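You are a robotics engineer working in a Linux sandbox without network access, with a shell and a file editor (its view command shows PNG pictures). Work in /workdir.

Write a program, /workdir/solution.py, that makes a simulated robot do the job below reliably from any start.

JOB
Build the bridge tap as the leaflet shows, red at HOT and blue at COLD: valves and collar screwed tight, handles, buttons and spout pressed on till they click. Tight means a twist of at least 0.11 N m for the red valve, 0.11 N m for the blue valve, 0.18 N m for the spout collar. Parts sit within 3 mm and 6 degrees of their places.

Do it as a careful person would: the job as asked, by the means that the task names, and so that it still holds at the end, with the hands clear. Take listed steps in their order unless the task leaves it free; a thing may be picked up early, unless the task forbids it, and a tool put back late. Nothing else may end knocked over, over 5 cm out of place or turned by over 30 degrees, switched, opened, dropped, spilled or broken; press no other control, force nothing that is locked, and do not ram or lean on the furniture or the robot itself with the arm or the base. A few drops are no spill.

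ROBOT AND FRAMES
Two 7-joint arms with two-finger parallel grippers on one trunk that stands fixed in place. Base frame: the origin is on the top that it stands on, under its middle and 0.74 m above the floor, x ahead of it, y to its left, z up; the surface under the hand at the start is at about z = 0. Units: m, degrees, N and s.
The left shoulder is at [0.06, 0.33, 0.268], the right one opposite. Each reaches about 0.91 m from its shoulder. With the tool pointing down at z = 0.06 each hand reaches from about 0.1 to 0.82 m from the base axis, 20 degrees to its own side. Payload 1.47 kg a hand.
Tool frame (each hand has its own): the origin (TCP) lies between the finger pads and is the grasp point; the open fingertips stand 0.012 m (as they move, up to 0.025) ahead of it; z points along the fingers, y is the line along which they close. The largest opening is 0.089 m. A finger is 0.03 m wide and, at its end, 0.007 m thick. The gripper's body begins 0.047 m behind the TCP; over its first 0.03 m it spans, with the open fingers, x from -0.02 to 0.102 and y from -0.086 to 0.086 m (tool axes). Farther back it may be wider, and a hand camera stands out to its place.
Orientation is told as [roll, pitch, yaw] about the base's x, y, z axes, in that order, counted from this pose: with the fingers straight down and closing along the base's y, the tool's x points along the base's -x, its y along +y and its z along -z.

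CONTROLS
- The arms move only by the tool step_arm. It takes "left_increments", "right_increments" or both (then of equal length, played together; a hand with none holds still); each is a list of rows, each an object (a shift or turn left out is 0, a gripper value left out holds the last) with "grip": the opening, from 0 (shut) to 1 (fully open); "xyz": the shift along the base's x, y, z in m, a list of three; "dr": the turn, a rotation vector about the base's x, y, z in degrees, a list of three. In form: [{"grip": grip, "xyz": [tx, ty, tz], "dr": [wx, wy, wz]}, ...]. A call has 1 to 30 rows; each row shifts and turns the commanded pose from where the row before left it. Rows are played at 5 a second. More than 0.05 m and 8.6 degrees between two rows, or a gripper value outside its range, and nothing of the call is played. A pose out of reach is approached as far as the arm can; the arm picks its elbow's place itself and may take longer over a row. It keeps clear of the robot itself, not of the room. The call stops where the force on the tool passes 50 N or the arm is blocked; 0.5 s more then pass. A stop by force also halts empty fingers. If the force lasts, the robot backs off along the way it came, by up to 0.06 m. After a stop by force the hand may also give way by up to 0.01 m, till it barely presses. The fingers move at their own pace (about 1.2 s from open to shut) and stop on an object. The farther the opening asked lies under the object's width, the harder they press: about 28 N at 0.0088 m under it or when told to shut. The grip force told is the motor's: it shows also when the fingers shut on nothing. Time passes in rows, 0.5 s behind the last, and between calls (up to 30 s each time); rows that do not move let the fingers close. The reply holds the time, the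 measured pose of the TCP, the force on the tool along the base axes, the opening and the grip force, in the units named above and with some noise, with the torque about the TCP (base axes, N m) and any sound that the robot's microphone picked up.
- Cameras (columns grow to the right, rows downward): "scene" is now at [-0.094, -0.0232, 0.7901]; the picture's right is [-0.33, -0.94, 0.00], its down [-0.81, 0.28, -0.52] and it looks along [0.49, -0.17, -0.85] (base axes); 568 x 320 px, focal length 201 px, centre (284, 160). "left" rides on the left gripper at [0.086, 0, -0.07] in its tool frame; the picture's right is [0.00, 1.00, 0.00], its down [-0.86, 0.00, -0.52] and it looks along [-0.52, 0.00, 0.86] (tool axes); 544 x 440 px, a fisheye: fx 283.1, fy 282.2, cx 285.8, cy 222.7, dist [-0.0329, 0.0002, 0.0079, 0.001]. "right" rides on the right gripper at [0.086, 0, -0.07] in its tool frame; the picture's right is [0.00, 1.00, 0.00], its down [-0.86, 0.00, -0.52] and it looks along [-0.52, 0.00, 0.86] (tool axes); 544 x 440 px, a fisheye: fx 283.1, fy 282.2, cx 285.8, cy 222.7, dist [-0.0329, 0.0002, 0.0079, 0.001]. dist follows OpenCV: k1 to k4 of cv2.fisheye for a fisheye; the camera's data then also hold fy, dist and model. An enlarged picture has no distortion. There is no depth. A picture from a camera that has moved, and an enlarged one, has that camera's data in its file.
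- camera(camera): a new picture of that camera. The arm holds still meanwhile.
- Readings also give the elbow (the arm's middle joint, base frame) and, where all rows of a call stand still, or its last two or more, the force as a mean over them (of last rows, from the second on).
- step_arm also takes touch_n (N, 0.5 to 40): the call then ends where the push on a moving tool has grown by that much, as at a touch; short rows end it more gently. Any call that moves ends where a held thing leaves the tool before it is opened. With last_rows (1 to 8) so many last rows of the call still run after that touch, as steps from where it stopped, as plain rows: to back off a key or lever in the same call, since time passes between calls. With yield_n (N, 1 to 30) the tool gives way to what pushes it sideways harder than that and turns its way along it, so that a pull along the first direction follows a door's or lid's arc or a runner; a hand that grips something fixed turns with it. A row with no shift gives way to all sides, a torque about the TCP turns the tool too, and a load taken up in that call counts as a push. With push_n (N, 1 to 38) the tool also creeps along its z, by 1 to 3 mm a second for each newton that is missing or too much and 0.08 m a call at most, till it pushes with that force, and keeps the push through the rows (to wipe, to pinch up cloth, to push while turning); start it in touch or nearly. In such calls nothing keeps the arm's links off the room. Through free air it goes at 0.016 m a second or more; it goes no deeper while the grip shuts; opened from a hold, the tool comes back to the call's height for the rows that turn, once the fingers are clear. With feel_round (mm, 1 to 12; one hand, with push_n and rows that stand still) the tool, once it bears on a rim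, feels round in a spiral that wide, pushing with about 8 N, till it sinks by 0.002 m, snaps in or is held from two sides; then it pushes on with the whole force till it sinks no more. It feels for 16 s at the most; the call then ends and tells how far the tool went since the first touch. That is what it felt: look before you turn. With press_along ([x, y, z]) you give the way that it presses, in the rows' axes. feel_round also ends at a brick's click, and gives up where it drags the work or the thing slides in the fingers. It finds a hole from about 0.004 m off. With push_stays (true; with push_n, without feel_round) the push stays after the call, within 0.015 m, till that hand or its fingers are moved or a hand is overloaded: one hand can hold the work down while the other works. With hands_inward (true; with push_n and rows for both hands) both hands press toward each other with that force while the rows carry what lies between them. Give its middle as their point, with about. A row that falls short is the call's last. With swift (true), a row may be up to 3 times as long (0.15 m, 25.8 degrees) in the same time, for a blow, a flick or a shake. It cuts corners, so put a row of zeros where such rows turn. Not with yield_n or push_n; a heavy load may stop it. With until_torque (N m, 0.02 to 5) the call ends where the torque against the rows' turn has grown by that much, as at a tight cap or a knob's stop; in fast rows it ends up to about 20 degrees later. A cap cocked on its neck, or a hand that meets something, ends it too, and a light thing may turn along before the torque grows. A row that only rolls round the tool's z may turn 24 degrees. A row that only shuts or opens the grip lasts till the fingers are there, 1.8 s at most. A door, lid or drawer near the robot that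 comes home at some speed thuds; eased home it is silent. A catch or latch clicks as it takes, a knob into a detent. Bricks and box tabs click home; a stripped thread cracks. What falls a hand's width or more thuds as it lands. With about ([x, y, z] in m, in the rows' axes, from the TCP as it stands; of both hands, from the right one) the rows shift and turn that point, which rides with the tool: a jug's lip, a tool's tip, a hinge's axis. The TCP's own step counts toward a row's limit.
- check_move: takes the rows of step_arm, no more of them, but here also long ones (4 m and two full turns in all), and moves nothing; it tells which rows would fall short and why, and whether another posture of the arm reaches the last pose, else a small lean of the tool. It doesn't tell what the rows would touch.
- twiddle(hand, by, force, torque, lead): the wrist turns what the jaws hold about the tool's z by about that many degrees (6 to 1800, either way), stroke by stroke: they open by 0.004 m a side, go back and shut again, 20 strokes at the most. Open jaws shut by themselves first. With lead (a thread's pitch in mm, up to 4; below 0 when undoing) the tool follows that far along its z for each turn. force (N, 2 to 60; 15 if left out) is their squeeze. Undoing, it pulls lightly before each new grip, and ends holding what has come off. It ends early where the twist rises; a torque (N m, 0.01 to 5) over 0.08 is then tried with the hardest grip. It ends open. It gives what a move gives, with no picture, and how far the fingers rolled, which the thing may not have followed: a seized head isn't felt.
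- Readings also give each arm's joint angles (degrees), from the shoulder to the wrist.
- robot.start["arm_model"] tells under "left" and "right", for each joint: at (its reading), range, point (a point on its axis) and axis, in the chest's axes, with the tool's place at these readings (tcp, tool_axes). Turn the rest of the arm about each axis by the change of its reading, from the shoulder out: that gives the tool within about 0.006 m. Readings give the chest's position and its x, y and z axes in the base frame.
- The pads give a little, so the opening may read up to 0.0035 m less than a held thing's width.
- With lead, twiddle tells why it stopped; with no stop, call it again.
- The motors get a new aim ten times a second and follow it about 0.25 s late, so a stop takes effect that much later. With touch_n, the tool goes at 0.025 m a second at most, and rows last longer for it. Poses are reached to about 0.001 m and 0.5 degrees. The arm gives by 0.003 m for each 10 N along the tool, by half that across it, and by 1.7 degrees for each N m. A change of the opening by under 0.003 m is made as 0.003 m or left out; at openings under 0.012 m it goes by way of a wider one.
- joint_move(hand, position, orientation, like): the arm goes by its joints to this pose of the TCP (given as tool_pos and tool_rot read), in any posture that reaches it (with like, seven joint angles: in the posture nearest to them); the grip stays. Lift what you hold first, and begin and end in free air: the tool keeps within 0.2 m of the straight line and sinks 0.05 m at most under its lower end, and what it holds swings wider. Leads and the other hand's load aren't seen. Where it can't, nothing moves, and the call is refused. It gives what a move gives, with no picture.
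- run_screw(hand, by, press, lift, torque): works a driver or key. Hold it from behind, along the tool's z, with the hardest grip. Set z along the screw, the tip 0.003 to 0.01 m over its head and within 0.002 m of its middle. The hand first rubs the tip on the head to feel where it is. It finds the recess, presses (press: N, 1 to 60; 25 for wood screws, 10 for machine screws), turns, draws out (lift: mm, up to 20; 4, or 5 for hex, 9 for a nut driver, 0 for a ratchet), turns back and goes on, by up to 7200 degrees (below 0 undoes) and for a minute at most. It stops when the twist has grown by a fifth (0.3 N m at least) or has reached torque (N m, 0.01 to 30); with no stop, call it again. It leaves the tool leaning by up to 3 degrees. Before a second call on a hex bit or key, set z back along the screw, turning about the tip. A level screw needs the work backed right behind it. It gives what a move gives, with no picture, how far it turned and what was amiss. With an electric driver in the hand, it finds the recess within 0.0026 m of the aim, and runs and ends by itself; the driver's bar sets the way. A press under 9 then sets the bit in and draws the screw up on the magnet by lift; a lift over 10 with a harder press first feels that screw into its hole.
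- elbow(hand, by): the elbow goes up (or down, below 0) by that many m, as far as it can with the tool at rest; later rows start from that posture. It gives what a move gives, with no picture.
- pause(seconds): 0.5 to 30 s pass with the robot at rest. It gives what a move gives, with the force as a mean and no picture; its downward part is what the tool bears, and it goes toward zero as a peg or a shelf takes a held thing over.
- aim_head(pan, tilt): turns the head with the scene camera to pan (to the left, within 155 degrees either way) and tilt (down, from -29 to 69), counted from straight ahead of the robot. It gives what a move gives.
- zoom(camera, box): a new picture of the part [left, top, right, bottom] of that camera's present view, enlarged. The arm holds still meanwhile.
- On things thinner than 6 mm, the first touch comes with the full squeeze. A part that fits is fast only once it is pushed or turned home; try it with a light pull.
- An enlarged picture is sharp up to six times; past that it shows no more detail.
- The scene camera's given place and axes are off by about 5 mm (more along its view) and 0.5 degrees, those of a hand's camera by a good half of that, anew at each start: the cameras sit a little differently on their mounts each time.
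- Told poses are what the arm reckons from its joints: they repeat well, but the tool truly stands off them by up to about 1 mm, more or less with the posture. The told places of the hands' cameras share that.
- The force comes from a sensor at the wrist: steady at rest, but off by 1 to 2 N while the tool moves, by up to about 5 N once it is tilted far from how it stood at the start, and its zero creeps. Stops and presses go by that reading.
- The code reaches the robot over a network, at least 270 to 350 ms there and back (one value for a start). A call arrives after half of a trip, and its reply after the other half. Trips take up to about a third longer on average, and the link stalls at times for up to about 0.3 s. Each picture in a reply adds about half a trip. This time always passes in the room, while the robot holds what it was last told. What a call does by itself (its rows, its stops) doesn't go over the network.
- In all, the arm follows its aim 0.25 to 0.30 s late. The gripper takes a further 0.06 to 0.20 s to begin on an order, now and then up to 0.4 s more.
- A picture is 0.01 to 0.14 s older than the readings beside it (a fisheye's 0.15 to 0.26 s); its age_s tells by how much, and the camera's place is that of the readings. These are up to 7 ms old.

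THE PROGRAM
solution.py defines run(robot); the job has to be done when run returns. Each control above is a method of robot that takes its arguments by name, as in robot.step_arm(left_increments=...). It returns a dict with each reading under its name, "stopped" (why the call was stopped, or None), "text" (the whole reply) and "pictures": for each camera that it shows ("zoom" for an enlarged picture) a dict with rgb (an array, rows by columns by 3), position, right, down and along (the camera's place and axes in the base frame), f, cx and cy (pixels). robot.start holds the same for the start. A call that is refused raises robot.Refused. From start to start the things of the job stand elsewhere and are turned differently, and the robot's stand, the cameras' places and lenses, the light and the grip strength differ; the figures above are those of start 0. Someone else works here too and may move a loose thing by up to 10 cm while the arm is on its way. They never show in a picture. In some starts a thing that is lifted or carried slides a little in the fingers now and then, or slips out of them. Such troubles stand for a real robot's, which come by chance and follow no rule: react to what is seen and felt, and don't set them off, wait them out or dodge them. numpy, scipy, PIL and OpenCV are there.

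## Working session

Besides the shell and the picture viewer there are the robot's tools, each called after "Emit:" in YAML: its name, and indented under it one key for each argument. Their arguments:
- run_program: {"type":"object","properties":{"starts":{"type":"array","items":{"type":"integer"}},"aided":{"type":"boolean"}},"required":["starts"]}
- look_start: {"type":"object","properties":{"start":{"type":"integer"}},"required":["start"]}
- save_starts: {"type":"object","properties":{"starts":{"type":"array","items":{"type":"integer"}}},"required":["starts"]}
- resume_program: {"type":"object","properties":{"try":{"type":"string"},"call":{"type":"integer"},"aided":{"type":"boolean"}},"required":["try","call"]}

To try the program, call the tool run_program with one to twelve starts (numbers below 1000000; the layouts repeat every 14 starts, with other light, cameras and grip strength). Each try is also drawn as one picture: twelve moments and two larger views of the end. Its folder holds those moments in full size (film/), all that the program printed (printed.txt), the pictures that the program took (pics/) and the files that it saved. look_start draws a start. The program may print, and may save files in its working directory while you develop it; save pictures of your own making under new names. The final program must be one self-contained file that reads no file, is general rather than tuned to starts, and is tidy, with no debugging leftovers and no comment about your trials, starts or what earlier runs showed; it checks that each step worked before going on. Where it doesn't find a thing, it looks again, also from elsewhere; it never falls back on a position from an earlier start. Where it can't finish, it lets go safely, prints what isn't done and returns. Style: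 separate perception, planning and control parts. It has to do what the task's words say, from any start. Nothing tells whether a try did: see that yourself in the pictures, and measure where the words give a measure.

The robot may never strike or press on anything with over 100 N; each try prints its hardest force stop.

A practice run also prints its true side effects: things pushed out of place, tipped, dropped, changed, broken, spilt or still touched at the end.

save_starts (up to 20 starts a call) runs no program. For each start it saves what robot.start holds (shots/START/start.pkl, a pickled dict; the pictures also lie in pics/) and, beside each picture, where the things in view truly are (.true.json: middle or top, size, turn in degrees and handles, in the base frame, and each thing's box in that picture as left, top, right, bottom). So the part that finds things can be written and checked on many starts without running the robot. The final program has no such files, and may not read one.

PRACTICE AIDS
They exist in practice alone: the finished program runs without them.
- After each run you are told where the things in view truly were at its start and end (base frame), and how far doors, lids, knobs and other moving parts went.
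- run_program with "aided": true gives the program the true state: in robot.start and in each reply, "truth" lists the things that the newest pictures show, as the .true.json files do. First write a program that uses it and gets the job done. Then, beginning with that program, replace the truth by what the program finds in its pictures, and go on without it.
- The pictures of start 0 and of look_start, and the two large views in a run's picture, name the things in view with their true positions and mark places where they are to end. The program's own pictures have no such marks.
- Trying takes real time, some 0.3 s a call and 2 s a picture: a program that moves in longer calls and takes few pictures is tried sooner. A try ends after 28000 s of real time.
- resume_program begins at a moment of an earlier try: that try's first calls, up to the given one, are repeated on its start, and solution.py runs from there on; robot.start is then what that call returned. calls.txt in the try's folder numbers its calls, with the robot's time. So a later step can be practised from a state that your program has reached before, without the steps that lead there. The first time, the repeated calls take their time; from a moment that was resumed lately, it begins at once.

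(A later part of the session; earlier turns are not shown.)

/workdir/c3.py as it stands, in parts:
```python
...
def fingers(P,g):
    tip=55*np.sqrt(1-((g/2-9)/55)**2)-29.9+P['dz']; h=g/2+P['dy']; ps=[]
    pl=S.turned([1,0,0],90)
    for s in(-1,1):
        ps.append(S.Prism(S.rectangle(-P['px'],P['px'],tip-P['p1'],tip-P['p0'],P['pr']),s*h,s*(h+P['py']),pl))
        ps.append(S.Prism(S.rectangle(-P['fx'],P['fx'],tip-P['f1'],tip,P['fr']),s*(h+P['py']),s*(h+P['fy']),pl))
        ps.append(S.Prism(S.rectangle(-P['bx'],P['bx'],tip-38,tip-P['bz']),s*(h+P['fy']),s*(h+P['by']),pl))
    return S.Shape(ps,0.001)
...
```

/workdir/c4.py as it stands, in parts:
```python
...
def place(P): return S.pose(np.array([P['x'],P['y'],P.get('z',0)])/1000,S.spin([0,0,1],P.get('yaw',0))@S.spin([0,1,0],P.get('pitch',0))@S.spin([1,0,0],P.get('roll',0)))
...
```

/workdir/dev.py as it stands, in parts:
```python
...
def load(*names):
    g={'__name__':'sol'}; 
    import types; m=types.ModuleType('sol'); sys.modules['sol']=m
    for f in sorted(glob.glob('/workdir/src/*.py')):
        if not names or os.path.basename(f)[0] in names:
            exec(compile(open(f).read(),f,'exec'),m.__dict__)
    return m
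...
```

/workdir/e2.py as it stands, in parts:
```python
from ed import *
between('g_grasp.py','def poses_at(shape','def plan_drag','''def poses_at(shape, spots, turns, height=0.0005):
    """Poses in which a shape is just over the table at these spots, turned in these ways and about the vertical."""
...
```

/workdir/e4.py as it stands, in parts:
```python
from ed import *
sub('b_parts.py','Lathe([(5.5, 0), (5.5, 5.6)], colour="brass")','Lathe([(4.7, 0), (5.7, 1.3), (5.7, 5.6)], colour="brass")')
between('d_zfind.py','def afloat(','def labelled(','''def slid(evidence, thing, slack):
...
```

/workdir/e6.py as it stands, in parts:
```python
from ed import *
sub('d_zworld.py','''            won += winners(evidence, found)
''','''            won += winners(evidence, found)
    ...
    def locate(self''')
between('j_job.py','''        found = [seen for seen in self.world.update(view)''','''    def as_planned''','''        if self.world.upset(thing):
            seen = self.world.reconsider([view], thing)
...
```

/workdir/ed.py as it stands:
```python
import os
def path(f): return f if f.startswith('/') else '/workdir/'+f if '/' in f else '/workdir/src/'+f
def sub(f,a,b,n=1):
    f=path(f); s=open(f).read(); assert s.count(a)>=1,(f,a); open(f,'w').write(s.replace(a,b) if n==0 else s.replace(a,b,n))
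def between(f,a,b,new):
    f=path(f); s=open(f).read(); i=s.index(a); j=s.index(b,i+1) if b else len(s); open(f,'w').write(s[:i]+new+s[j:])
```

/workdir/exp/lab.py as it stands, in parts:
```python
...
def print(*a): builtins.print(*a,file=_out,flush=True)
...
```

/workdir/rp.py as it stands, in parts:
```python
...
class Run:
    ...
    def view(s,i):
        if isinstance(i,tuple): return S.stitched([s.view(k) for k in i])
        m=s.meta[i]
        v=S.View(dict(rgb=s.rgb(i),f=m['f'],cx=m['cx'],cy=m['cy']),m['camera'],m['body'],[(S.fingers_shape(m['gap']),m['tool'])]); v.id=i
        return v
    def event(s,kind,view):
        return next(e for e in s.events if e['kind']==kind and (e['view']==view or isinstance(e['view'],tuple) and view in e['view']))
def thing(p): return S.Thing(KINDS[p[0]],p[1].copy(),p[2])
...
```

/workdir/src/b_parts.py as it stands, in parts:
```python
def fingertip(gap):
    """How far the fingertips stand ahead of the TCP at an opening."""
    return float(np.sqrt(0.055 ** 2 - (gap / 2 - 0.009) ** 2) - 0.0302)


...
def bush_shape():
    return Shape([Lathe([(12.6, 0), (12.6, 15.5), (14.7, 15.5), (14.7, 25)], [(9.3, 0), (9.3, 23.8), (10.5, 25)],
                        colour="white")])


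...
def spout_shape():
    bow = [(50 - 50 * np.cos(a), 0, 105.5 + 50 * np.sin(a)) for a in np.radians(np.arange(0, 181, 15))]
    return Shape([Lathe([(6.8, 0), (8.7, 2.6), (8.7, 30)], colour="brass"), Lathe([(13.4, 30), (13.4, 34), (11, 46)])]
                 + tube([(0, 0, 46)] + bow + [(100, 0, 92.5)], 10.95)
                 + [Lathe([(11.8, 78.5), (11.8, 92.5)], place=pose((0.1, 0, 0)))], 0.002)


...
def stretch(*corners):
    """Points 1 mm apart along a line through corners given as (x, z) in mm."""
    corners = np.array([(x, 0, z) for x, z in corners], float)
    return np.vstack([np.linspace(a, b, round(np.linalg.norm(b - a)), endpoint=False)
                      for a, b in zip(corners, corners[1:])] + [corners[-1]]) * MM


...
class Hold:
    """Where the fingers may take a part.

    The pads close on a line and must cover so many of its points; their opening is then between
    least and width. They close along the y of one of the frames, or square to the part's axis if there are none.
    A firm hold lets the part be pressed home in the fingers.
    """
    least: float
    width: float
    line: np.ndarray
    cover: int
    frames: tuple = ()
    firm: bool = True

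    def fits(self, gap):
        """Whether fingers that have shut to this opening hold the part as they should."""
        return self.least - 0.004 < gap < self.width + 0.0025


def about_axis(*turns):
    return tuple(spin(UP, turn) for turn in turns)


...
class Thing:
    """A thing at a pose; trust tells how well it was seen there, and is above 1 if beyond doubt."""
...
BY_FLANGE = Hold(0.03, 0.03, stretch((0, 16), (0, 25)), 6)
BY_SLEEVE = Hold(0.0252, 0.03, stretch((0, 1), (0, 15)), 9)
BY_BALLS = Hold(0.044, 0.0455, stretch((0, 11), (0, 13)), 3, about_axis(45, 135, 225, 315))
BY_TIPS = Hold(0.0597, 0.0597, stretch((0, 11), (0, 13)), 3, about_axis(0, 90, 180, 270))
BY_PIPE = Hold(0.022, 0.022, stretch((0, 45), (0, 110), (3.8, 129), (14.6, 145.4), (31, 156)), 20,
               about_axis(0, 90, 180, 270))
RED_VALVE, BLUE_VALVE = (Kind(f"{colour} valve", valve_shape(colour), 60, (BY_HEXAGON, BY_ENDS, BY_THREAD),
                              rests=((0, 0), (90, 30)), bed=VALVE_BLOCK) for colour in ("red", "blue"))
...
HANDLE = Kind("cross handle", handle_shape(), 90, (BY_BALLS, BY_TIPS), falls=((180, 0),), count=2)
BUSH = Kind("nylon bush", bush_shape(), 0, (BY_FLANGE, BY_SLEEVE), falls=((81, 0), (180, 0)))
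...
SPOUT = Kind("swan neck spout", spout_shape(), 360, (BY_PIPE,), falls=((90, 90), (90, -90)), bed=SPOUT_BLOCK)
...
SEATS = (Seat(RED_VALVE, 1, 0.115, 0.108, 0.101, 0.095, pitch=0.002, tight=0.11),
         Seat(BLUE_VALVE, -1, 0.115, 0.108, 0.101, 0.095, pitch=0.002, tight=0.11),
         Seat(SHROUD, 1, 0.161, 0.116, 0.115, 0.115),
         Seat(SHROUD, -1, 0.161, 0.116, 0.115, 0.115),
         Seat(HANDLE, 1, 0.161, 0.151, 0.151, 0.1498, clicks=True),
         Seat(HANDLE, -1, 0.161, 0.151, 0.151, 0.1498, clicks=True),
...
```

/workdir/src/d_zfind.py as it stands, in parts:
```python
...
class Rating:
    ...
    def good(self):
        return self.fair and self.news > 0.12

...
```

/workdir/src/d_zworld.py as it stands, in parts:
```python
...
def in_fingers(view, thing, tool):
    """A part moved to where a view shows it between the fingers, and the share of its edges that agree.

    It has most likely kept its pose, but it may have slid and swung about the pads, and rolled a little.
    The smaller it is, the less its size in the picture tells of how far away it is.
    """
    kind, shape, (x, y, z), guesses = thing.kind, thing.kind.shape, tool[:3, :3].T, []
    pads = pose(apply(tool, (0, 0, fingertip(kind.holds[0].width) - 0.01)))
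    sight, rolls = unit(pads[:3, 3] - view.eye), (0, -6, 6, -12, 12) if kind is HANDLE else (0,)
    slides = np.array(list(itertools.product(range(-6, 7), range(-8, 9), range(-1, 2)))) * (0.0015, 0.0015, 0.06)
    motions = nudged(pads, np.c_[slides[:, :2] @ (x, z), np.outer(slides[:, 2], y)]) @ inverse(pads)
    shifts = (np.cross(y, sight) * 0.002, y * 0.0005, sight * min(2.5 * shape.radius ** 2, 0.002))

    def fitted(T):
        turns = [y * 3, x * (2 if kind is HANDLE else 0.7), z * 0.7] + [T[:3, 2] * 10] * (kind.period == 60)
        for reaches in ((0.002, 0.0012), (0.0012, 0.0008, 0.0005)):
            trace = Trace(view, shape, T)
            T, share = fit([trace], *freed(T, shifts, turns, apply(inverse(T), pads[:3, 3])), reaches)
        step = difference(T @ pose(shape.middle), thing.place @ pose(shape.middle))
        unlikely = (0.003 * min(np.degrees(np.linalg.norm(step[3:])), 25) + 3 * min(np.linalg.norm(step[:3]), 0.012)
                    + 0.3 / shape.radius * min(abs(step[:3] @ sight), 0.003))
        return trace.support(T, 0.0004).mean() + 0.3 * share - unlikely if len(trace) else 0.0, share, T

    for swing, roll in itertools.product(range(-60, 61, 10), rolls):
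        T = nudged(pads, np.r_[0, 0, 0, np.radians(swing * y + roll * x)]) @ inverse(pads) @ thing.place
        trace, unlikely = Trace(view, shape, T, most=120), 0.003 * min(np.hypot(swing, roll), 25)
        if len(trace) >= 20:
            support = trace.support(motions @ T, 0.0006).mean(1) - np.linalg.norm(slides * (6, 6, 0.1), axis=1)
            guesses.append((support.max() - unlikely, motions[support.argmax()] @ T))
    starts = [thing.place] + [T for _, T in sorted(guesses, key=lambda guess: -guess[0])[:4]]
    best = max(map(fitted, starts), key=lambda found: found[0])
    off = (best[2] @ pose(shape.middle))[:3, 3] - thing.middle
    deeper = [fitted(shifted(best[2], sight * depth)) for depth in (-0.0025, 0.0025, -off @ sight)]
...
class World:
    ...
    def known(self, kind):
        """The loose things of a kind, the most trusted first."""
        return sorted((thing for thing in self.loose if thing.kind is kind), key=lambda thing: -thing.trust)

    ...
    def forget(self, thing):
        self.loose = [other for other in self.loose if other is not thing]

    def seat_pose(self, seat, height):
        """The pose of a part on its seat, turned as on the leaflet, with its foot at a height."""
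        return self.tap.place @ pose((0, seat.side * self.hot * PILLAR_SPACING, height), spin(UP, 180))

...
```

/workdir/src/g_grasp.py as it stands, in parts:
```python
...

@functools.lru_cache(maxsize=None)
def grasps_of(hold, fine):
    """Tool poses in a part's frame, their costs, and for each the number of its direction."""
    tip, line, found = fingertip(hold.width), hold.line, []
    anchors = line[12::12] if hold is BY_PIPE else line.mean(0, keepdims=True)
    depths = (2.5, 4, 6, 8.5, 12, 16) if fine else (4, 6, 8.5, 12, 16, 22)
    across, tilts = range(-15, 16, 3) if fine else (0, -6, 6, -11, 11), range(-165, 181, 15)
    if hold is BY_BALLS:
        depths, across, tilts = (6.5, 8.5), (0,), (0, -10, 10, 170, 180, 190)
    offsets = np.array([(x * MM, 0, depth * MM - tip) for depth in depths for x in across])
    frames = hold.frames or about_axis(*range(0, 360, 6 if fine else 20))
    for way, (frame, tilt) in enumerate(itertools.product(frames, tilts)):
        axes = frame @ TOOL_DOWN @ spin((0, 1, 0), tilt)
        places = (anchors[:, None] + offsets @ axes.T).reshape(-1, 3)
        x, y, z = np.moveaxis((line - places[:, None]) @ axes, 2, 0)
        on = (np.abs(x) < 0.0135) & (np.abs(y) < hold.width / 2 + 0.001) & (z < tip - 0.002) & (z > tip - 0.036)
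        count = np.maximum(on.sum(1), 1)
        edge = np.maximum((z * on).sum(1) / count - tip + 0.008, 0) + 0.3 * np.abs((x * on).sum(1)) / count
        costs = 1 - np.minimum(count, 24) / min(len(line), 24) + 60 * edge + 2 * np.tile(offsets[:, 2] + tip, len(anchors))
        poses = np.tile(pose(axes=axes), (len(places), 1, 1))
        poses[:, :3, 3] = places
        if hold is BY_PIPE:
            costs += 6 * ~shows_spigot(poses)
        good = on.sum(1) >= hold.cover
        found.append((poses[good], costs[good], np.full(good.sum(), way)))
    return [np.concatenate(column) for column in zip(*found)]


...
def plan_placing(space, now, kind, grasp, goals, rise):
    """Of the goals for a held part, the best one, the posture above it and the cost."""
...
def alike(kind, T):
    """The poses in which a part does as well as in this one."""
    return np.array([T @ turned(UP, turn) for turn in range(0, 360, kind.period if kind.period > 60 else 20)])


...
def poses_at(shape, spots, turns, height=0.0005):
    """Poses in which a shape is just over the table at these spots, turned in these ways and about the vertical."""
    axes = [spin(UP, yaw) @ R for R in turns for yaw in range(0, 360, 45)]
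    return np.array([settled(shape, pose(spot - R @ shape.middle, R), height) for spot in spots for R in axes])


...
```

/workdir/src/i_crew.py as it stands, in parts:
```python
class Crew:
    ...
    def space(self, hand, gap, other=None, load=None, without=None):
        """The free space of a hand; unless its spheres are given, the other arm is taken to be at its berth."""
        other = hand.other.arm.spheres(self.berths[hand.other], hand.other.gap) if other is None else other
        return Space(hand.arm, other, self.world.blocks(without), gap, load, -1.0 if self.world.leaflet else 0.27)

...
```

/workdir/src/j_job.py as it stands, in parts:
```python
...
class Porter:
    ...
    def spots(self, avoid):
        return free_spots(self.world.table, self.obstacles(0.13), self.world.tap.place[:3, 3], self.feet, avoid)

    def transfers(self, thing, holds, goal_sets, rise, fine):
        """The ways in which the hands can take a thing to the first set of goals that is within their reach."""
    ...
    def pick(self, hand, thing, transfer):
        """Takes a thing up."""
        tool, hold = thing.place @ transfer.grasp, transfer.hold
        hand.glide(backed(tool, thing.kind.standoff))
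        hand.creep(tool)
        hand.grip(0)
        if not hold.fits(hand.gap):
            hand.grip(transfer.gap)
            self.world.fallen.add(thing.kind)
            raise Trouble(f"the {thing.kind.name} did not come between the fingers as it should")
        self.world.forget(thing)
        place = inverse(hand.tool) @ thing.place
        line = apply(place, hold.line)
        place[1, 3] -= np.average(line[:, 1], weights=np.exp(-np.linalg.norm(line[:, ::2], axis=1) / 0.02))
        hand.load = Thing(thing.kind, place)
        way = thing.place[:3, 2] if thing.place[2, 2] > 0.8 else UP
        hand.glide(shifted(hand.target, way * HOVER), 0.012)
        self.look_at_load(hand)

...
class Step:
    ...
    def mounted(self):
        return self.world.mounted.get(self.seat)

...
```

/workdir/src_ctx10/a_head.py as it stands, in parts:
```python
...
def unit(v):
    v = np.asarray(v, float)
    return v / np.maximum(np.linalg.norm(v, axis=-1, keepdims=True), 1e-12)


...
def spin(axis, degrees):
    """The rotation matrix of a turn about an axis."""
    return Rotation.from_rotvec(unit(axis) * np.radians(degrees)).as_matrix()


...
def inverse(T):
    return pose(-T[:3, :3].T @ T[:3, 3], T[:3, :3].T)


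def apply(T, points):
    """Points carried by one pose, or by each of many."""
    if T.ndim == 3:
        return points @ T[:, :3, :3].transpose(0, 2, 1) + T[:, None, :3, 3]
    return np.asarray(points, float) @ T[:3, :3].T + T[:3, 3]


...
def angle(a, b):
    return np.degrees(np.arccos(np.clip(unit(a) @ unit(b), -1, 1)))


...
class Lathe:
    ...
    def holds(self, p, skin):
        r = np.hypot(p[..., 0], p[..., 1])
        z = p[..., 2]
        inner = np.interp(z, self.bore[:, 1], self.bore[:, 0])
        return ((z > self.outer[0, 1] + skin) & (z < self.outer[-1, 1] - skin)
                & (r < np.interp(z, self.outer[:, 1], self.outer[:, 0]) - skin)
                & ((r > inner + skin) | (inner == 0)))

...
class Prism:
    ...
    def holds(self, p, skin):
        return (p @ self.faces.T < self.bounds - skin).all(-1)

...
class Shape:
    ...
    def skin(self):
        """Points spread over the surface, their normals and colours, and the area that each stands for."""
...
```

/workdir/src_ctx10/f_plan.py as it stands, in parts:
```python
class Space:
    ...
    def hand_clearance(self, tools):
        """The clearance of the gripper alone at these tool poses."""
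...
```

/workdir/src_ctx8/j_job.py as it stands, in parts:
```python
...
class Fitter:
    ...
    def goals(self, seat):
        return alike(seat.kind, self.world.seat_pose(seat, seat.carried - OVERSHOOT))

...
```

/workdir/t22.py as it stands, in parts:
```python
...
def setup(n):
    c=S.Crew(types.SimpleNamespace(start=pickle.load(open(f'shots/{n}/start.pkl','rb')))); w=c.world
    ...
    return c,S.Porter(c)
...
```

```bash
cd /workdir && export OMP_NUM_THREADS=1 OPENBLAS_NUM_THREADS=1; cp -r src src_ctx11 && python3 - <<'E'
from ed import *
sub('b_parts.py','''    A firm hold lets the part be pressed home in the fingers.
    """
    least: float
    width: float
    line: np.ndarray
    cover: int
    frames: tuple = ()
    firm: bool = True
''','''    A firm hold lets the part be pressed home in the fingers. Where a shape is given, the pads keep off
    all of it that stands out beyond their opening.
    """
    least: float
    width: float
    line: np.ndarray
    cover: int
    frames: tuple = ()
    firm: bool = True
    shape: Shape = None
''')
sub('b_parts.py',"BY_SLEEVE = Hold(0.0252, 0.03, stretch((0, 1), (0, 15)), 9)","BY_SLEEVE = Hold(0.0252, 0.0252, stretch((0, 1), (0, 9)), 6, shape=bush_shape())")
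sub('b_parts.py',"""               about_axis(0, 90, 180, 270))
RED_VALVE""","""               about_axis(0, 90, 180, 270), shape=spout_shape())
RED_VALVE""")
sub('g_grasp.py','''@functools.lru_cache(maxsize=None)
def grasps_of''','''def off_bulges(hold, grasps):
    """At which grasps the pads keep off whatever stands out beyond their opening."""
    x, y, z = np.moveaxis((hold.shape.skin[0] - grasps[:, None, :3, 3]) @ grasps[:, :3, :3], 2, 0)
    beyond, behind = np.abs(y) - hold.width / 2, fingertip(hold.width) - z
    return ~((np.abs(x) < 0.016) & (beyond > 0.0004) & (beyond < 0.012) & (behind > -0.0005) & (behind < 0.04)).any(1)


@functools.lru_cache(maxsize=None)
def grasps_of''')
sub('g_grasp.py','''        good = on.sum(1) >= hold.cover
''','''        good = on.sum(1) >= hold.cover
        if hold.shape:
            good[good] = off_bulges(hold, poses[good])
''')
E
./mk.sh; python3 - <<'E'
from dev import *
import time
S=load()
print(len(S.SPOUT.shape.skin[0]),len(S.BUSH.shape.skin[0]))
for h in (S.BY_PIPE,S.BY_SLEEVE):
  for fine in (False,True):
    t=time.time(); g,c,w=S.grasps_of(h,fine); print(len(g),len(np.unique(w)),time.time()-t)
g,c,w=S.grasps_of(S.BY_PIPE,False)
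for way in range(24,72):
    m=w==way
    if m.any():
        i=c[m].argmin(); print(way//24, range(-165,181,15)[way%24], m.sum(), round(c[m].min(),2), np.round(g[m][i,:3,3]*1000))
g,c,w=S.grasps_of(S.BY_SLEEVE,False)
for way in range(0,24):
    m=w==way
    if m.any():
        i=c[m].argmin(); print(way//24, range(-165,181,15)[way%24], m.sum(), round(c[m].min(),2), np.round(g[m][i,:3,3]*1000))
E
```

```text
840 840
13888 96 1.019242525100708
26306 96 1.6732854843139648
2446 306 0.23772096633911133
13158 1032 1.6539387702941895
1 -165 64 0.18 [ -0. -11.  62.]
1 -150 58 0.02 [-0. -3. 64.]
1 -135 64 0.01 [-0. -5. 60.]
1 -120 64 0.01 [ -0. -12.  85.]
1 -105 75 0.01 [ -0. -15.  78.]
1 -90 96 0.02 [ -0. -16.  68.]
1 -75 81 0.01 [ -0. -15.  72.]
1 -60 74 0.01 [ -0. -12.  77.]
1 -45 63 0.01 [-0. -5. 90.]
1 -30 57 0.02 [-0. -3. 86.]
1 -15 60 0.04 [ 0.  0. 79.]
1 0 65 0.02 [ 0.  0. 70.]
1 15 59 6.04 [-0. -0. 79.]
1 30 56 6.02 [ 0.  3. 74.]
1 45 58 6.01 [ 0.  5. 78.]
1 60 60 6.01 [ 0. 12. 77.]
1 75 77 6.01 [ 0. 15. 72.]
1 90 96 0.13 [ 0. 19. 58.]
1 105 81 0.01 [ 0. 15. 90.]
1 120 73 0.01 [ 0. 12. 61.]
1 135 59 0.1 [ 0. 13. 56.]
1 150 52 6.02 [ 0.  3. 64.]
1 165 64 6.04 [-0. -0. 59.]
1 180 70 6.01 [ 0.  0. 60.]
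2 -165 204 0.18 [11. -0. 62.]
2 -150 196 0.02 [ 3. -0. 64.]
2 -135 200 0.01 [ 5. -0. 72.]
2 -120 218 0.01 [12. -0. 85.]
2 -105 235 0.01 [15. -0. 90.]
2 -90 238 0.02 [16. -0. 68.]
2 -75 224 0.01 [ 15.  -0. 108.]
2 -60 215 0.01 [12. -0. 77.]
2 -45 218 0.01 [ 5. -0. 78.]
2 -30 227 6.02 [ 3. -0. 74.]
2 -15 234 6.01 [ 14.  -0. 146.]
2 0 245 6.01 [ 0.  0. 78.]
2 15 220 6.01 [  9.  -0. 152.]
2 30 215 6.01 [  3.   0. 152.]
2 45 212 6.01 [ -7.   0. 103.]
2 60 223 6.01 [-12.   0. 113.]
2 75 237 6.01 [-11.   0. 133.]
2 90 240 0.25 [-21.   0.  63.]
2 105 227 0.01 [-15.   0.  90.]
2 120 216 0.01 [-12.   0.  61.]
2 135 211 0.1 [-13.   0.  56.]
2 150 218 6.01 [ -1.   0. 108.]
2 165 219 6.02 [  7.   0. 129.]
2 180 226 6.01 [-0.  0. 60.]
0 -165 15 0.02 [ -4.   0. -11.]
0 -150 11 0.13 [ -9.   0. -11.]
0 -135 5 0.24 [ -9.   0. -12.]
0 -120 6 0.42 [ -9.   0. -13.]
0 -105 6 0.42 [-13.   0. -10.]
0 -90 12 0.13 [-16.   0.  -1.]
0 -75 6 0.42 [-18.   0.  -1.]
0 -60 6 0.42 [-20.   0.   4.]
0 60 6 0.42 [20.  0.  4.]
0 75 6 0.42 [18.  0. -1.]
0 90 12 0.13 [16.  0. -1.]
0 105 6 0.42 [ 13.   0. -10.]
0 120 6 0.42 [  9.   0. -13.]
0 135 4 0.32 [  4.   0. -14.]
0 150 8 0.21 [ -1.   0. -15.]
0 165 11 0.13 [  5.   0. -13.]
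0 180 15 0.02 [  0.   0. -11.]
```

```bash
cd /workdir && export OMP_NUM_THREADS=1 OPENBLAS_NUM_THREADS=1; python3 - <<'E'
from ed import *
sub('d_zworld.py','''    sight, rolls = unit(pads[:3, 3] - view.eye), (0, -6, 6, -12, 12) if kind is HANDLE else (0,)
''','''    sight, rolls = unit(pads[:3, 3] - view.eye), {HANDLE: range(-12, 13, 6), SPOUT: range(-8, 9, 2)}.get(kind, [0])
    crosswise = unit(np.cross(y, thing.place[:3, 2])) if len(rolls) > 1 else x
''')
sub('d_zworld.py','''        turns = [y * 3, x * (2 if kind is HANDLE else 0.7), z * 0.7] + [T[:3, 2] * 10] * (kind.period == 60)
''','''        turns = [y * 3, crosswise * (2 if len(rolls) > 1 else 0.7), np.cross(crosswise, y) * 0.7]
        turns += [T[:3, 2] * 10] * (kind.period == 60)
''')
sub('d_zworld.py','swing * y + roll * x)','swing * y + roll * crosswise)')
E
./mk.sh; nproc; (ONLY=spout$ python3 t47.py 032_start1 > o1.txt &  ONLY=spout$ python3 t47.py 032_start3 > o2.txt & ONLY='spout$' python3 t47.py 031_start30 031_start31 031_start40 031_start48 031_start52 > o3.txt & ONLY='handle' python3 t47.py 031_start30 031_start31 031_start40 > o4.txt; wait); cat o1.txt o2.txt o3.txt o4.txt
```

```text
1
t1 214  spout old [ 1.4 -2.2 -0.1] new [ 1.4 -2.2 -0.1] 0.59/0.60
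t1 225  spout old [-0.9  1.7  0.7] new [-1.   1.7  0.8] 0.89/0.90 0.91/0.91
t1 232  spout old [ 1.3 -1.1  1.4] new [ 1.3 -1.1  1.5] 0.90/0.90 0.90/0.90
t1 251  spout old [ 1.2 -3.   3. ] new [ 1.2 -3.1  3. ] 0.90/0.91 0.88/0.88
t1 258  spout old [0. 0. 0.] new [ 5.1 -5.1  6.2] 0.42/0.43 0.27/0.50 0.45/0.60 0.45/0.61
t1 269  spout old [0. 0. 0.] new [ 0.7 -1.4  1.7] 0.45/0.49 0.41/0.53 0.29/0.55 0.37/0.64
t1 280  spout old [0. 0. 0.] new [ 0.5 -1.8  0.9] 0.33/0.45 0.29/0.54 0.37/0.48 0.36/0.43
t1 291  spout old [0. 0. 0.] new [ 3.1 -3.2  4.1] 0.44/0.44 0.27/0.53 0.32/0.53 0.31/0.67
t1 302  spout old [0. 0. 0.] new [-1.7 -7.3 -3.1] 0.27/0.51 0.36/0.47 0.35/0.47 0.37/0.50
t1 313  spout old [0. 0. 0.] new [0. 0. 0.] 0.20/0.35 0.32/0.37 0.28/0.41 0.33/0.42
t1 324  spout old [0. 0. 0.] new [0. 0. 0.] 0.23/0.36 0.24/0.41 0.28/0.35 0.27/0.38
t1 335  spout old [3.2 0.2 5.7] new [ 3.4 -2.9  3.4] 0.43/0.38 0.43/0.56 0.51/0.66 0.58/0.67
t3 191  spout old [ 2.1 -2.5  0.4] new [ 2.  -2.3  0.4] 0.89/0.88
t3 205  spout old [-0.4  1.4 -1. ] new [-0.4  1.4 -1. ] 0.89/0.89 0.91/0.93
t3 212  spout old [0. 0. 0.] new [0. 0. 0.] 0.13/0.25 0.27/0.33 0.25/0.37 0.26/0.31
t3 223  spout old [0. 0. 0.] new [0. 0. 0.] 0.20/0.42 0.30/0.40 0.31/0.37 0.35/0.39
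t3 234  spout old [0. 0. 0.] new [0. 0. 0.] 0.16/0.38 0.28/0.34 0.27/0.35 0.26/0.35
t3 245  spout old [ 0.8 -1.2 -1. ] new [ 0.4 -1.1 -1.2] 0.78/0.70 0.85/0.87
t3 252  spout old [ 0.8 -1.4  0.8] new [ 0.6 -1.2  1.1] 0.92/0.90 0.94/0.94 0.92/0.93
30 105  spout old [18.9 13.   7.1] new [18.8 13.   7.1] 0.92/0.92 0.86/0.86 0.84/0.85
31 108  spout old [ 2.5 -1.5  1.3] new [ 2.2 -0.8  1.6] 0.87/0.87 0.87/0.87 0.79/0.80
40 109  spout old [10.5 -2.4  1.5] new [10.7 -3.1  1.3] 0.93/0.92 0.94/0.94 0.90/0.92
48 94  spout old [ 0.1 -1.4  0.9] new [ 0.2 -1.2  1. ] 0.80/0.79 0.80/0.80 0.82/0.83
52 91  spout old [11.7 -4.5  6.5] new [11.8 -4.7  6.5] 0.90/0.90 0.85/0.85 0.86/0.87
30 63 handle old [ 0.4 -0.6 -0.6] new [ 0.5 -0.6 -0.6] 0.87/0.89 0.82/0.86 0.80/0.80
30 69 handle old [-0.2 -0.3 -0.2] new [-0.2 -0.3 -0.3] 0.85/0.85 0.81/0.81 0.82/0.82
31 57 handle old [ 0.3 -0.5 -1. ] new [ 0.3 -0.4 -1. ] 0.84/0.85 0.84/0.84 0.84/0.84
31 70 handle old [-0.6  0.2 -0.3] new [-0.7  0.2 -0.3] 0.82/0.81 0.83/0.82 0.83/0.83
40 64 handle old [-2.2  0.4 -0.4] new [-2.2  0.4 -0.5] 0.75/0.76 0.82/0.79 0.86/0.86
40 70 handle old [-2.5  0.5  0.1] new [-2.6  0.6  0.1] 0.88/0.88 0.89/0.89 0.89/0.89
```

```bash
cd /workdir && export OMP_NUM_THREADS=1 OPENBLAS_NUM_THREADS=1; python3 rp.py 032_start1 258 259 302 032_start3 212 213 223; python3 - <<'E'
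from rp import *
np.set_printoptions(precision=3,suppress=True)
for n,i in (('032_start1',258),('032_start1',302),('032_start3',212),('032_start3',245),('032_start3',252)):
    r=Run(n); e=r.event('held',i); T=S.inverse(thing(e['thing']).place)@r.meta[i]['tool']; print(n,i,T[:3,3]*1000,'y',T[:3,1],'z',T[:3,2],r.meta[i]['gap'])
E
```

```text
032_start1 258 [  2.499 -16.003 100.808] y [-1.     0.001 -0.003] z [ 0.003  0.706 -0.708] 0.0221
032_start1 302 [  4.541 -18.493 114.157] y [-1.    -0.002  0.002] z [-0.002  0.867 -0.498] 0.0229
032_start3 212 [  4.618  18.693 114.552] y [ 1.    -0.002 -0.003] z [-0.003 -0.865 -0.502] 0.0229
032_start3 245 [ 1.089 18.301 81.393] y [-1.    -0.002  0.001] z [ 0.002 -0.966  0.259] 0.022
032_start3 252 [ 1.032 15.001 82.018] y [ 1.     0.002 -0.004] z [-0.002 -0.497 -0.868] 0.022
```

View /workdir/m.png

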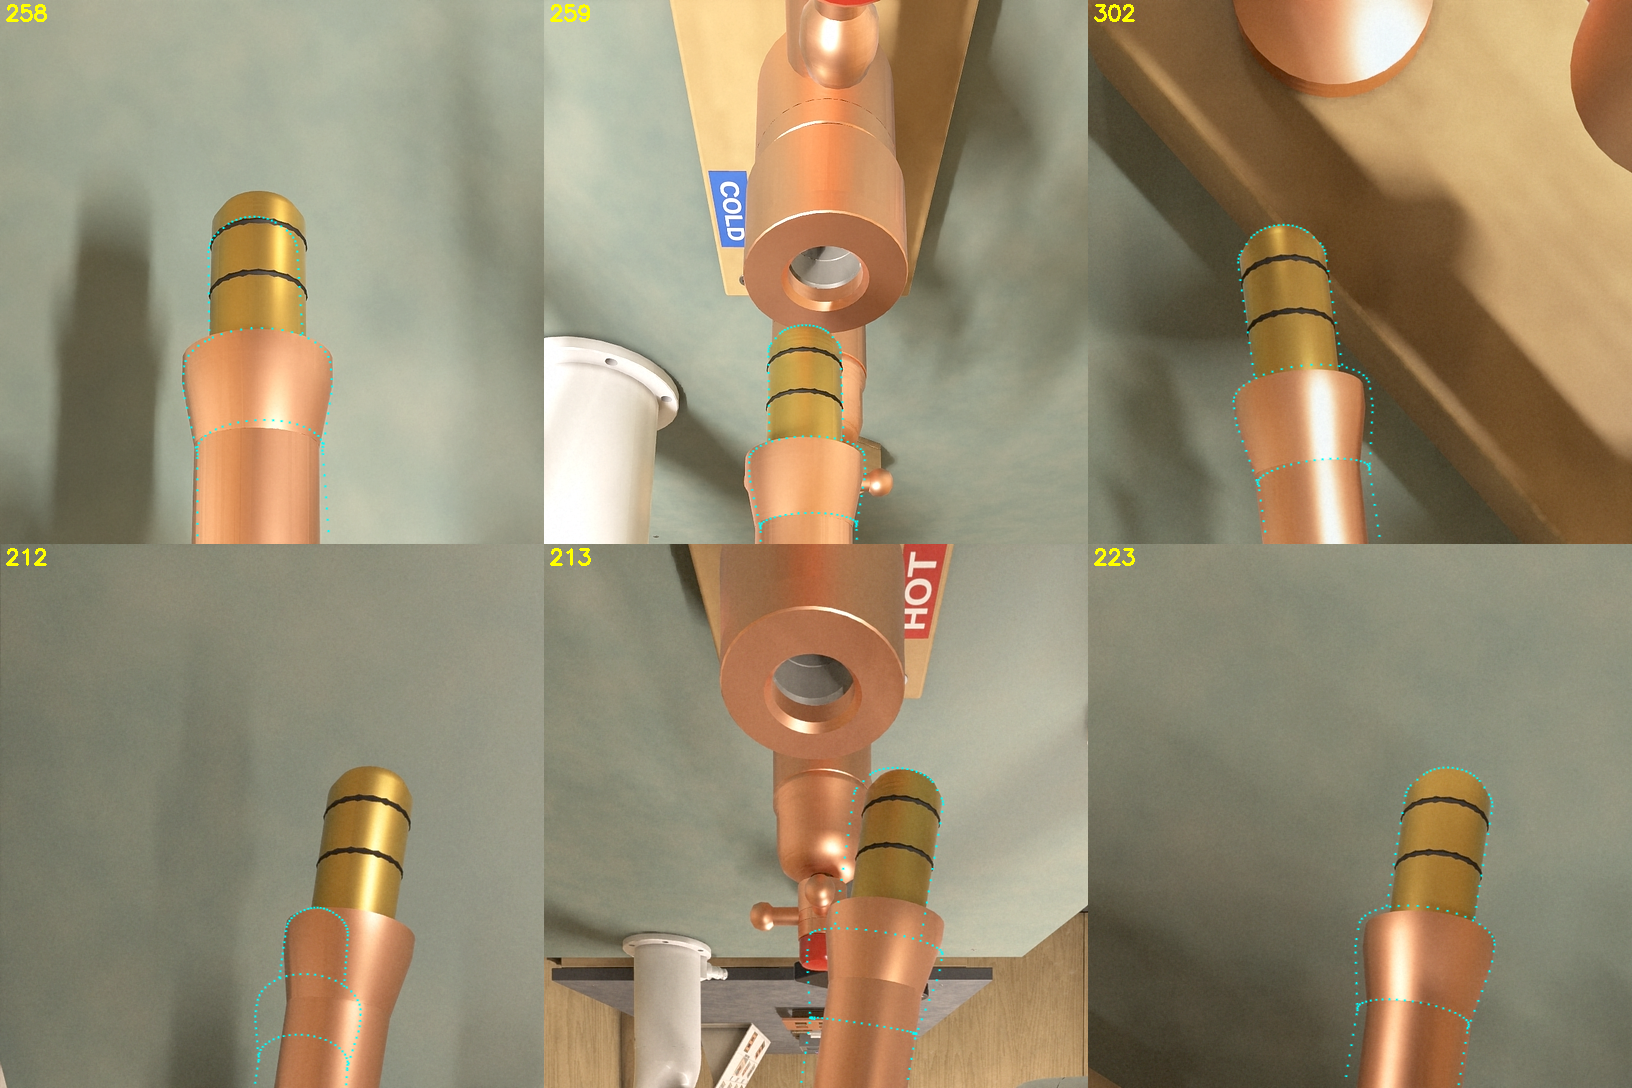

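```bash
cd /workdir && export OMP_NUM_THREADS=1 OPENBLAS_NUM_THREADS=1; cp src_ctx11/d_zworld.py src/d_zworld.py; python3 - <<'E'
from ed import *
sub('j_job.py','''        line = apply(place, hold.line)
        place[1, 3] -= np.average(line[:, 1], weights=np.exp(-np.linalg.norm(line[:, ::2], axis=1) / 0.02))
''','''        place[1, 3] = inverse(transfer.grasp)[1, 3]
''')
E
./mk.sh; cat t22.py | head -50; K=8,10 timeout 550 python3 t36.py 0 1 2 3 4 5 6 7
```

```text
"""planning on the true layouts with the real Crew/Fitter"""
from ds import *; import time,types
np.set_printoptions(precision=2,suppress=True,linewidth=220)
S=load(); TAPS={**{n:(0.23,-0.05,0) for n in (1,4,6,10)},**{n:(0.23,-0.25,0) for n in (2,7,9,11,12,13)},5:(0.23,-0.15,0),**{n:(0.3394,-0.297,45) for n in (0,3,8)}}
def setup(n):
    c=S.Crew(types.SimpleNamespace(start=pickle.load(open(f'shots/{n}/start.pkl','rb')))); w=c.world
    TT=true_things(S,n); w.leaflet=[t for t in TT if t.kind is S.LEAFLET][0]; w.loose=[S.Thing(t.kind,t.place,1.5) for t in TT if t is not w.leaflet]
    x,y,a=TAPS[n]; w.tap=S.Thing(S.TAP,S.pose((x,y,0),S.spin(S.UP,a))); w.hot=1
    for h in c.hands: put(h,c.berths[h])
    return c,S.Porter(c)
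def put(h,q): h.link.readings[h.side+'_joint angles']=list(q)
EX=[0]; _ex=S.Space.shortest
def ex(s,*a): EX[0]+=1; return _ex(s,*a)
S.Space.shortest=ex
def go(c,h,q,gap,load=None):
    put(h.other,c.berths[h.other]); EX[0]=0
    way=c.space(h,gap,None,load).route(h.joints,q,c.rng); s='NOWAY' if way is None else ('R%d/'%EX[0] if EX[0]>1 else '')+'%d:'%len(way)+'%.1f'%sum(np.abs(b-a)@S.JOINT_SWEEP for a,b in zip(way,way[1:]))
    put(h,q); F=h.arm.frames([q])[0]
    return '%s %s'%(str(np.round(q).astype(int)).replace('  ',' ').replace('  ',' '),s)
if __name__=='__main__':
  ONLY=os.environ.get('ONLY','')
  for n in [int(a) for a in sys.argv[1:]]:
    c,f=setup(n); w=c.world; print('--',n,'berths',[np.round(c.berths[h]).astype(int) for h in c.hands])
    for seat in S.SEATS:
      th=w.known(seat.kind)[0]; st=S.Step(f,seat)
      for rep in range(3 if ONLY in seat.name and (ONLY!='valve' or seat.pitch) else 0):
        t0=time.time(); h,tr,direct=st.choose(th); dt=time.time()-t0
        if h is None: print('NO PLAN',seat.name); break
        a=go(c,h,tr.posture,tr.gap); w.forget(th); hgt=seat.carried
        goal,q,_=S.plan_placing(c.space(h,tr.gap),h.joints,th.kind,tr.grasp,tr.goals,seat.mouth+S.CLEAR-hgt if direct else S.HOVER)
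        b=go(c,h,q,tr.hold.width,S.cover_of(th.kind.shape,S.inverse(tr.grasp)))
        print('%-11s'%seat.kind.name[:11],th.middle[:2],h.side[0],'D' if direct else 'RELAY','%.1f'%tr.cost,'%.0f/%.0f'%(S.angle((th.place@tr.grasp)[:3,2],-S.UP),S.angle((goal@tr.grasp)[:3,2],-S.UP)),'%.0fs'%dt,a,'->',b,flush=True)
        if direct: break
        th=S.Thing(th.kind,goal); w.loose.append(th); st.setbacks.update({(x,False):3 for x in c.hands})
      w.forget(th); w.mounted[seat]=S.Thing(seat.kind,w.seat_pose(seat,seat.home))
0 n bush 180 [ 0.3  -0.36] r R>90 c3.1 g37 30/60 8s | r D c2.2 g42 6/75 1s
0 n bush 81 [ 0.27 -0.41] r D c2.8 g42 21/60 3s
0  spout 90 [ 0.71 -0.29] r R>90 c1.7 g34 0/0 2s | r R>90 c0.6 g34 0/0 2s | r R>90 c0.6 g34 0/0 1s | r R>90 c0.6 g34 0/0 2s
1 n bush 180 [ 0.54 -0.35] r R>90 c2.4 g37 30/60 6s | l D c2.0 g42 6/75 1s
1 n bush 81 [ 0.54 -0.36] r D c2.0 g42 6/75 1s
1  spout 90 [ 0.3  -0.32] l R>90 c1.0 g34 0/0 5s | r D c3.5 g34 45/45 4s
2 n bush 180 [ 0.21 -0.44] r R>90 c2.7 g37 30/60 3s | r D c2.2 g42 6/75 1s
2 n bush 81 [ 0.15 -0.45] r D c3.6 g42 21/60 3s
2  spout 90 [ 0.29 -0.51] r R>90 c0.6 g34 0/0 1s | r D c3.6 g34 45/45 1s
3 n bush 180 [ 0.39 -0.48] r R>90 c2.4 g37 30/60 4s | l D c2.0 g42 6/75 1s
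3 n bush 81 [ 0.46 -0.47] r D c2.1 g42 6/75 0s
3  spout 90 [ 0.78 -0.6 ] r R>90 c2.4 g34 30/30 0s | r R>90 c0.7 g34 0/0 2s | r D c3.2 g34 45/45 1s
4 n bush 180 [ 0.15 -0.12] l R>90 c3.1 g37 30/60 14s | r D c2.1 g42 6/75 1s
4 n bush 81 [ 0.16 -0.07] NO PLAN 7s
4  spout 90 [ 0.23 -0.5 ] r R>90 c1.0 g34 0/0 2s | r R>90 c0.6 g34 0/0 4s | r D c3.9 g34 45/45 2s
5 n bush 180 [ 0.37 -0.36] l R>90 c2.8 g37 30/60 7s | r D c2.0 g42 6/75 1s
5 n bush 81 [ 0.41 -0.39] r D c2.4 g42 6/75 0s
5  spout 90 [ 0.12 -0.59] r D c3.5 g34 45/45 1s
6 n bush 180 [ 0.26 -0.49] r R>90 c2.4 g37 30/60 5s | l D c2.5 g42 21/60 1s
6 n bush 81 [ 0.26 -0.46] r D c3.8 g42 21/60 4s
6  spout 90 [ 0.49 -0.25] r D c4.2 g34 45/45 2s
7 n bush 180 [ 0.39 -0.42] r R>90 c2.9 g37 30/60 20s | r D c3.0 g42 21/60 2s
7 n bush 81 [ 0.39 -0.44] r D c3.4 g42 21/60 2s
7  spout 90 [ 0.48 -0.66] r R>90 c0.8 g34 0/0 2s | r R>90 c0.7 g34 0/0 3s | r D c4.2 g34 45/45 2s
```

```bash
cd /workdir && export OMP_NUM_THREADS=1 OPENBLAS_NUM_THREADS=1; cat > t48.py <<'E'
from t22 import *
for n in (0,1,2,5):
    c,f=setup(n); w=c.world; seat=S.SEATS[10]; kind=seat.kind
    for s in S.SEATS[:10]:
        w.forget(w.known(s.kind)[0]); w.mounted[s]=S.Thing(s.kind,w.seat_pose(s,s.home))
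    w.forget(w.known(kind)[0]); goals=S.alike(kind,w.seat_pose(seat,seat.carried-S.OVERSHOOT))
    g,cs,ways=S.grasps_of(S.BY_PIPE,False)
    for way in np.unique(ways):
        m=np.flatnonzero(ways==way); z=g[m[0],:3,2]
        if way//24 not in (1,3) or abs(z[1])<0.45 or z[2]>0.1: continue
        out=[]
        for h in c.hands:
            sp=c.space(h,0.034); mm=m[sp.hand_clearance(goals[0]@g[m])>0]; mm=mm[np.argsort(cs[mm])][:3]
            r=[(cs[i]+S.plan_placing(sp,h.joints,kind,g[i],goals,seat.mouth+S.CLEAR-seat.carried)[2],cs[i]) for i in mm]
            out.append('%s %.1f(%.1f)'%(h.side[0],*min(r)) if r else h.side[0]+' blocked')
        print(n,'side %+d lean %.0f cam %s'%(np.sign(z[1]),S.angle(z,-S.UP),'up' if g[m[0],2,0]>0 else 'dn'),*out)
E
python3 t48.py
```

```text
0 side +1 lean 90 cam dn l blocked r blocked
0 side +1 lean 75 cam dn l blocked r blocked
0 side +1 lean 60 cam dn l blocked r blocked
0 side +1 lean 45 cam dn l 0.7(0.0) r 1.2(0.0)
0 side +1 lean 30 cam dn l 0.5(0.0) r 1.1(0.0)
0 side -1 lean 30 cam up l inf(6.0) r 6.4(6.0)
0 side -1 lean 45 cam up l inf(6.0) r 6.5(6.0)
0 side -1 lean 60 cam up l inf(6.0) r 6.6(6.0)
0 side -1 lean 75 cam up l blocked r blocked
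0 side -1 lean 90 cam up l blocked r blocked
0 side -1 lean 90 cam dn l blocked r blocked
0 side -1 lean 75 cam dn l blocked r blocked
0 side -1 lean 60 cam dn l blocked r blocked
0 side -1 lean 45 cam dn l inf(0.0) r 0.3(0.0)
0 side -1 lean 30 cam dn l inf(0.0) r 0.3(0.0)
0 side +1 lean 30 cam up l 6.5(6.0) r 7.1(6.0)
0 side +1 lean 45 cam up l 6.6(6.0) r 7.2(6.0)
0 side +1 lean 60 cam up l 6.9(6.0) r 7.2(6.0)
0 side +1 lean 75 cam up l blocked r blocked
0 side +1 lean 90 cam up l blocked r blocked
1 side +1 lean 90 cam dn l blocked r blocked
1 side +1 lean 75 cam dn l blocked r blocked
1 side +1 lean 60 cam dn l blocked r blocked
1 side +1 lean 45 cam dn l 0.9(0.0) r 0.5(0.0)
1 side +1 lean 30 cam dn l 0.6(0.0) r 0.4(0.0)
1 side -1 lean 30 cam up l 7.1(6.0) r 7.0(6.0)
1 side -1 lean 45 cam up l 7.2(6.0) r 6.9(6.0)
1 side -1 lean 60 cam up l inf(6.0) r 7.5(6.0)
1 side -1 lean 75 cam up l blocked r blocked
1 side -1 lean 90 cam up l blocked r blocked
1 side -1 lean 90 cam dn l blocked r blocked
1 side -1 lean 75 cam dn l blocked r blocked
1 side -1 lean 60 cam dn l blocked r blocked
1 side -1 lean 45 cam dn l 0.7(0.0) r 1.0(0.0)
1 side -1 lean 30 cam dn l 0.4(0.0) r 1.0(0.0)
1 side +1 lean 30 cam up l 6.6(6.0) r 6.9(6.0)
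1 side +1 lean 45 cam up l 6.8(6.0) r 7.1(6.0)
1 side +1 lean 60 cam up l 7.5(6.0) r 7.1(6.0)
1 side +1 lean 75 cam up l blocked r blocked
1 side +1 lean 90 cam up l blocked r blocked
2 side +1 lean 90 cam dn l blocked r blocked
2 side +1 lean 75 cam dn l blocked r blocked
2 side +1 lean 60 cam dn l blocked r blocked
2 side +1 lean 45 cam dn l 1.2(0.0) r 0.7(0.0)
2 side +1 lean 30 cam dn l 0.5(0.0) r 0.6(0.0)
2 side -1 lean 30 cam up l blocked r 7.5(6.0)
2 side -1 lean 45 cam up l blocked r 7.6(6.0)
2 side -1 lean 60 cam up l blocked r 7.2(6.0)
2 side -1 lean 75 cam up l blocked r blocked
2 side -1 lean 90 cam up l blocked r blocked
2 side -1 lean 90 cam dn l blocked r blocked
2 side -1 lean 75 cam dn l blocked r blocked
2 side -1 lean 60 cam dn l blocked r blocked
2 side -1 lean 45 cam dn l blocked r 1.7(0.0)
2 side -1 lean 30 cam dn l blocked r 1.6(0.0)
2 side +1 lean 30 cam up l 6.5(6.0) r 6.7(6.0)
2 side +1 lean 45 cam up l 7.2(6.0) r 6.7(6.0)
2 side +1 lean 60 cam up l 7.3(6.0) r 6.9(6.0)
2 side +1 lean 75 cam up l blocked r blocked
2 side +1 lean 90 cam up l blocked r blocked
5 side +1 lean 90 cam dn l blocked r blocked
5 side +1 lean 75 cam dn l blocked r blocked
5 side +1 lean 60 cam dn l blocked r blocked
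5 side +1 lean 45 cam dn l 1.0(0.0) r 0.5(0.0)
5 side +1 lean 30 cam dn l 0.5(0.0) r 0.5(0.0)
5 side -1 lean 30 cam up l inf(6.0) r 7.1(6.0)
5 side -1 lean 45 cam up l blocked r 7.2(6.0)
5 side -1 lean 60 cam up l blocked r 7.5(6.0)
5 side -1 lean 75 cam up l blocked r blocked
5 side -1 lean 90 cam up l blocked r blocked
5 side -1 lean 90 cam dn l blocked r blocked
5 side -1 lean 75 cam dn l blocked r blocked
5 side -1 lean 60 cam dn l blocked r blocked
5 side -1 lean 45 cam dn l blocked r 1.2(0.0)
5 side -1 lean 30 cam dn l inf(0.0) r 1.1(0.0)
5 side +1 lean 30 cam up l 6.5(6.0) r 6.6(6.0)
5 side +1 lean 45 cam up l 7.0(6.0) r 6.8(6.0)
5 side +1 lean 60 cam up l 7.0(6.0) r 7.1(6.0)
5 side +1 lean 75 cam up l blocked r blocked
5 side +1 lean 90 cam up l blocked r blocked
```

```bash
cd /workdir && export OMP_NUM_THREADS=1 OPENBLAS_NUM_THREADS=1; cat > t49.py <<'E'
from t22 import *
for n in (0,1,2,5):
    c,f=setup(n); w=c.world; seat=S.SEATS[10]; kind=seat.kind
    for s in S.SEATS[:10]:
        w.forget(w.known(s.kind)[0]); w.mounted[s]=S.Thing(s.kind,w.seat_pose(s,s.home))
    w.forget(w.known(kind)[0]); goals=S.alike(kind,w.seat_pose(seat,seat.carried-S.OVERSHOOT))
    for spot in f.spots(np.zeros(3))[:3]:
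      for roll in (90,-90):
        out=[]
        for yaw,T in zip(range(0,360,45),S.poses_at(kind.shape,[spot],[S.spin((0,1,0),90)@S.spin(S.UP,roll)])):
            th=S.Thing(kind,T,1.5); w.loose.append(th)
            r=f.transfers(th,kind.holds[:1],[goals],seat.mouth+S.CLEAR-seat.carried,False); w.forget(th)
            out.append('%3d:'%yaw+'/'.join('%3.1f'%t.cost if t.hold else ' - ' for h,t in r) if r else '%3d:       '%yaw)
        print(n,spot[:2],'%+d'%roll,*out,flush=True)
E
timeout 570 python3 t49.py
```

```text
0 [ 0.3  -0.47] +90   0: - /3.7  45:         90:        135:        180: - /11.1 225: - /3.8 270: - /3.7 315: - /3.9
0 [ 0.3  -0.47] -90   0:         45:         90: - /11.4 135: - /11.3 180: - /4.9 225: - /3.7 270: - /3.9 315: - /4.3
0 [ 0.42 -0.18] +90   0: - /3.6  45:         90:        135:        180: - /4.0 225:        270:        315:       
0 [ 0.42 -0.18] -90   0:         45:         90:3.4/3.9 135:        180:        225:        270: - /9.3 315:       
0 [ 0.49 -0.26] +90   0: - /4.1  45:         90:        135:        180: - /11.6 225:        270:        315: - /3.4
0 [ 0.49 -0.26] -90   0:         45:         90:3.2/3.7 135:        180:        225:        270: - /3.8 315:       
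1 [ 0.38 -0.04] +90   0:         45: - /5.1  90:3.5/4.0 135:3.7/3.8 180:        225:        270: - /4.7 315: - /3.5
1 [ 0.38 -0.04] -90   0:         45:3.4/3.9  90:10.2/9.2 135:        180:        225:3.6/5.1 270:4.0/3.3 315:5.6/3.0
1 [ 0.38 -0.14] +90   0: - /4.2  45: - /4.6  90:3.5/3.8 135: - /3.7 180:        225:        270: - /3.9 315: - /3.6
1 [ 0.38 -0.14] -90   0:3.8/3.4  45:3.4/3.9  90:4.2/3.4 135:        180:        225:3.9/4.8 270: - /3.2 315:11.3/3.0
1 [0.38 0.06] +90   0: - /3.9  45:         90: - /9.7 135: - /3.9 180: - /10.3 225:        270: - /3.8 315: - /3.6
1 [0.38 0.06] -90   0:         45:3.4/8.9  90:3.5/3.5 135:        180:        225:3.6/5.5 270:3.6/3.3 315:       
2 [ 0.37 -0.26] +90   0:         45:         90: - /4.3 135: - /4.4 180:        225:        270: - /9.8 315: - /4.8
2 [ 0.37 -0.26] -90   0:         45:3.3/4.0  90:9.5/9.0 135:        180:        225: - /4.0 270: - /3.2 315:       
2 [ 0.37 -0.16] +90   0:         45: - /5.4  90: - /4.4 135: - /4.4 180:        225:        270: - /4.5 315: - /4.2
2 [ 0.37 -0.16] -90   0:         45:3.2/4.2  90:3.6/3.5 135:        180:        225:4.2/6.0 270: - /3.3 315:       
2 [ 0.37 -0.36] +90   0: - /9.1  45:         90: - /4.2 135: - /4.7 180:        225:        270: - /4.1 315: - /4.8
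2 [ 0.37 -0.36] -90   0:         45:3.5/3.9  90:4.2/3.3 135:        180: - /11.5 225: - /3.4 270: - /3.2 315: - /3.6
5 [ 0.37 -0.13] +90   0:         45:         90: - /9.8 135: - /4.0 180:        225:        270: - /4.2 315: - /3.8
5 [ 0.37 -0.13] -90   0:         45:3.3/4.1  90:        135:        180:        225:9.5/5.0 270:        315:       
5 [ 0.37 -0.03] +90   0:         45: - /9.7  90: - /4.3 135: - /4.1 180: - /4.3 225:        270: - /4.5 315: - /3.8
5 [ 0.37 -0.03] -90   0:3.7/3.3  45:3.2/4.1  90:3.6/3.4 135:        180:        225:3.5/5.2 270:9.4/9.4 315:       
5 [ 0.37 -0.23] +90   0:         45:         90:        135: - /3.9 180:        225:        270: - /3.9 315: - /4.1
5 [ 0.37 -0.23] -90   0:         45:3.5/3.9  90:9.8/9.1 135:        180:        225: - /4.1 270:        315:       
```

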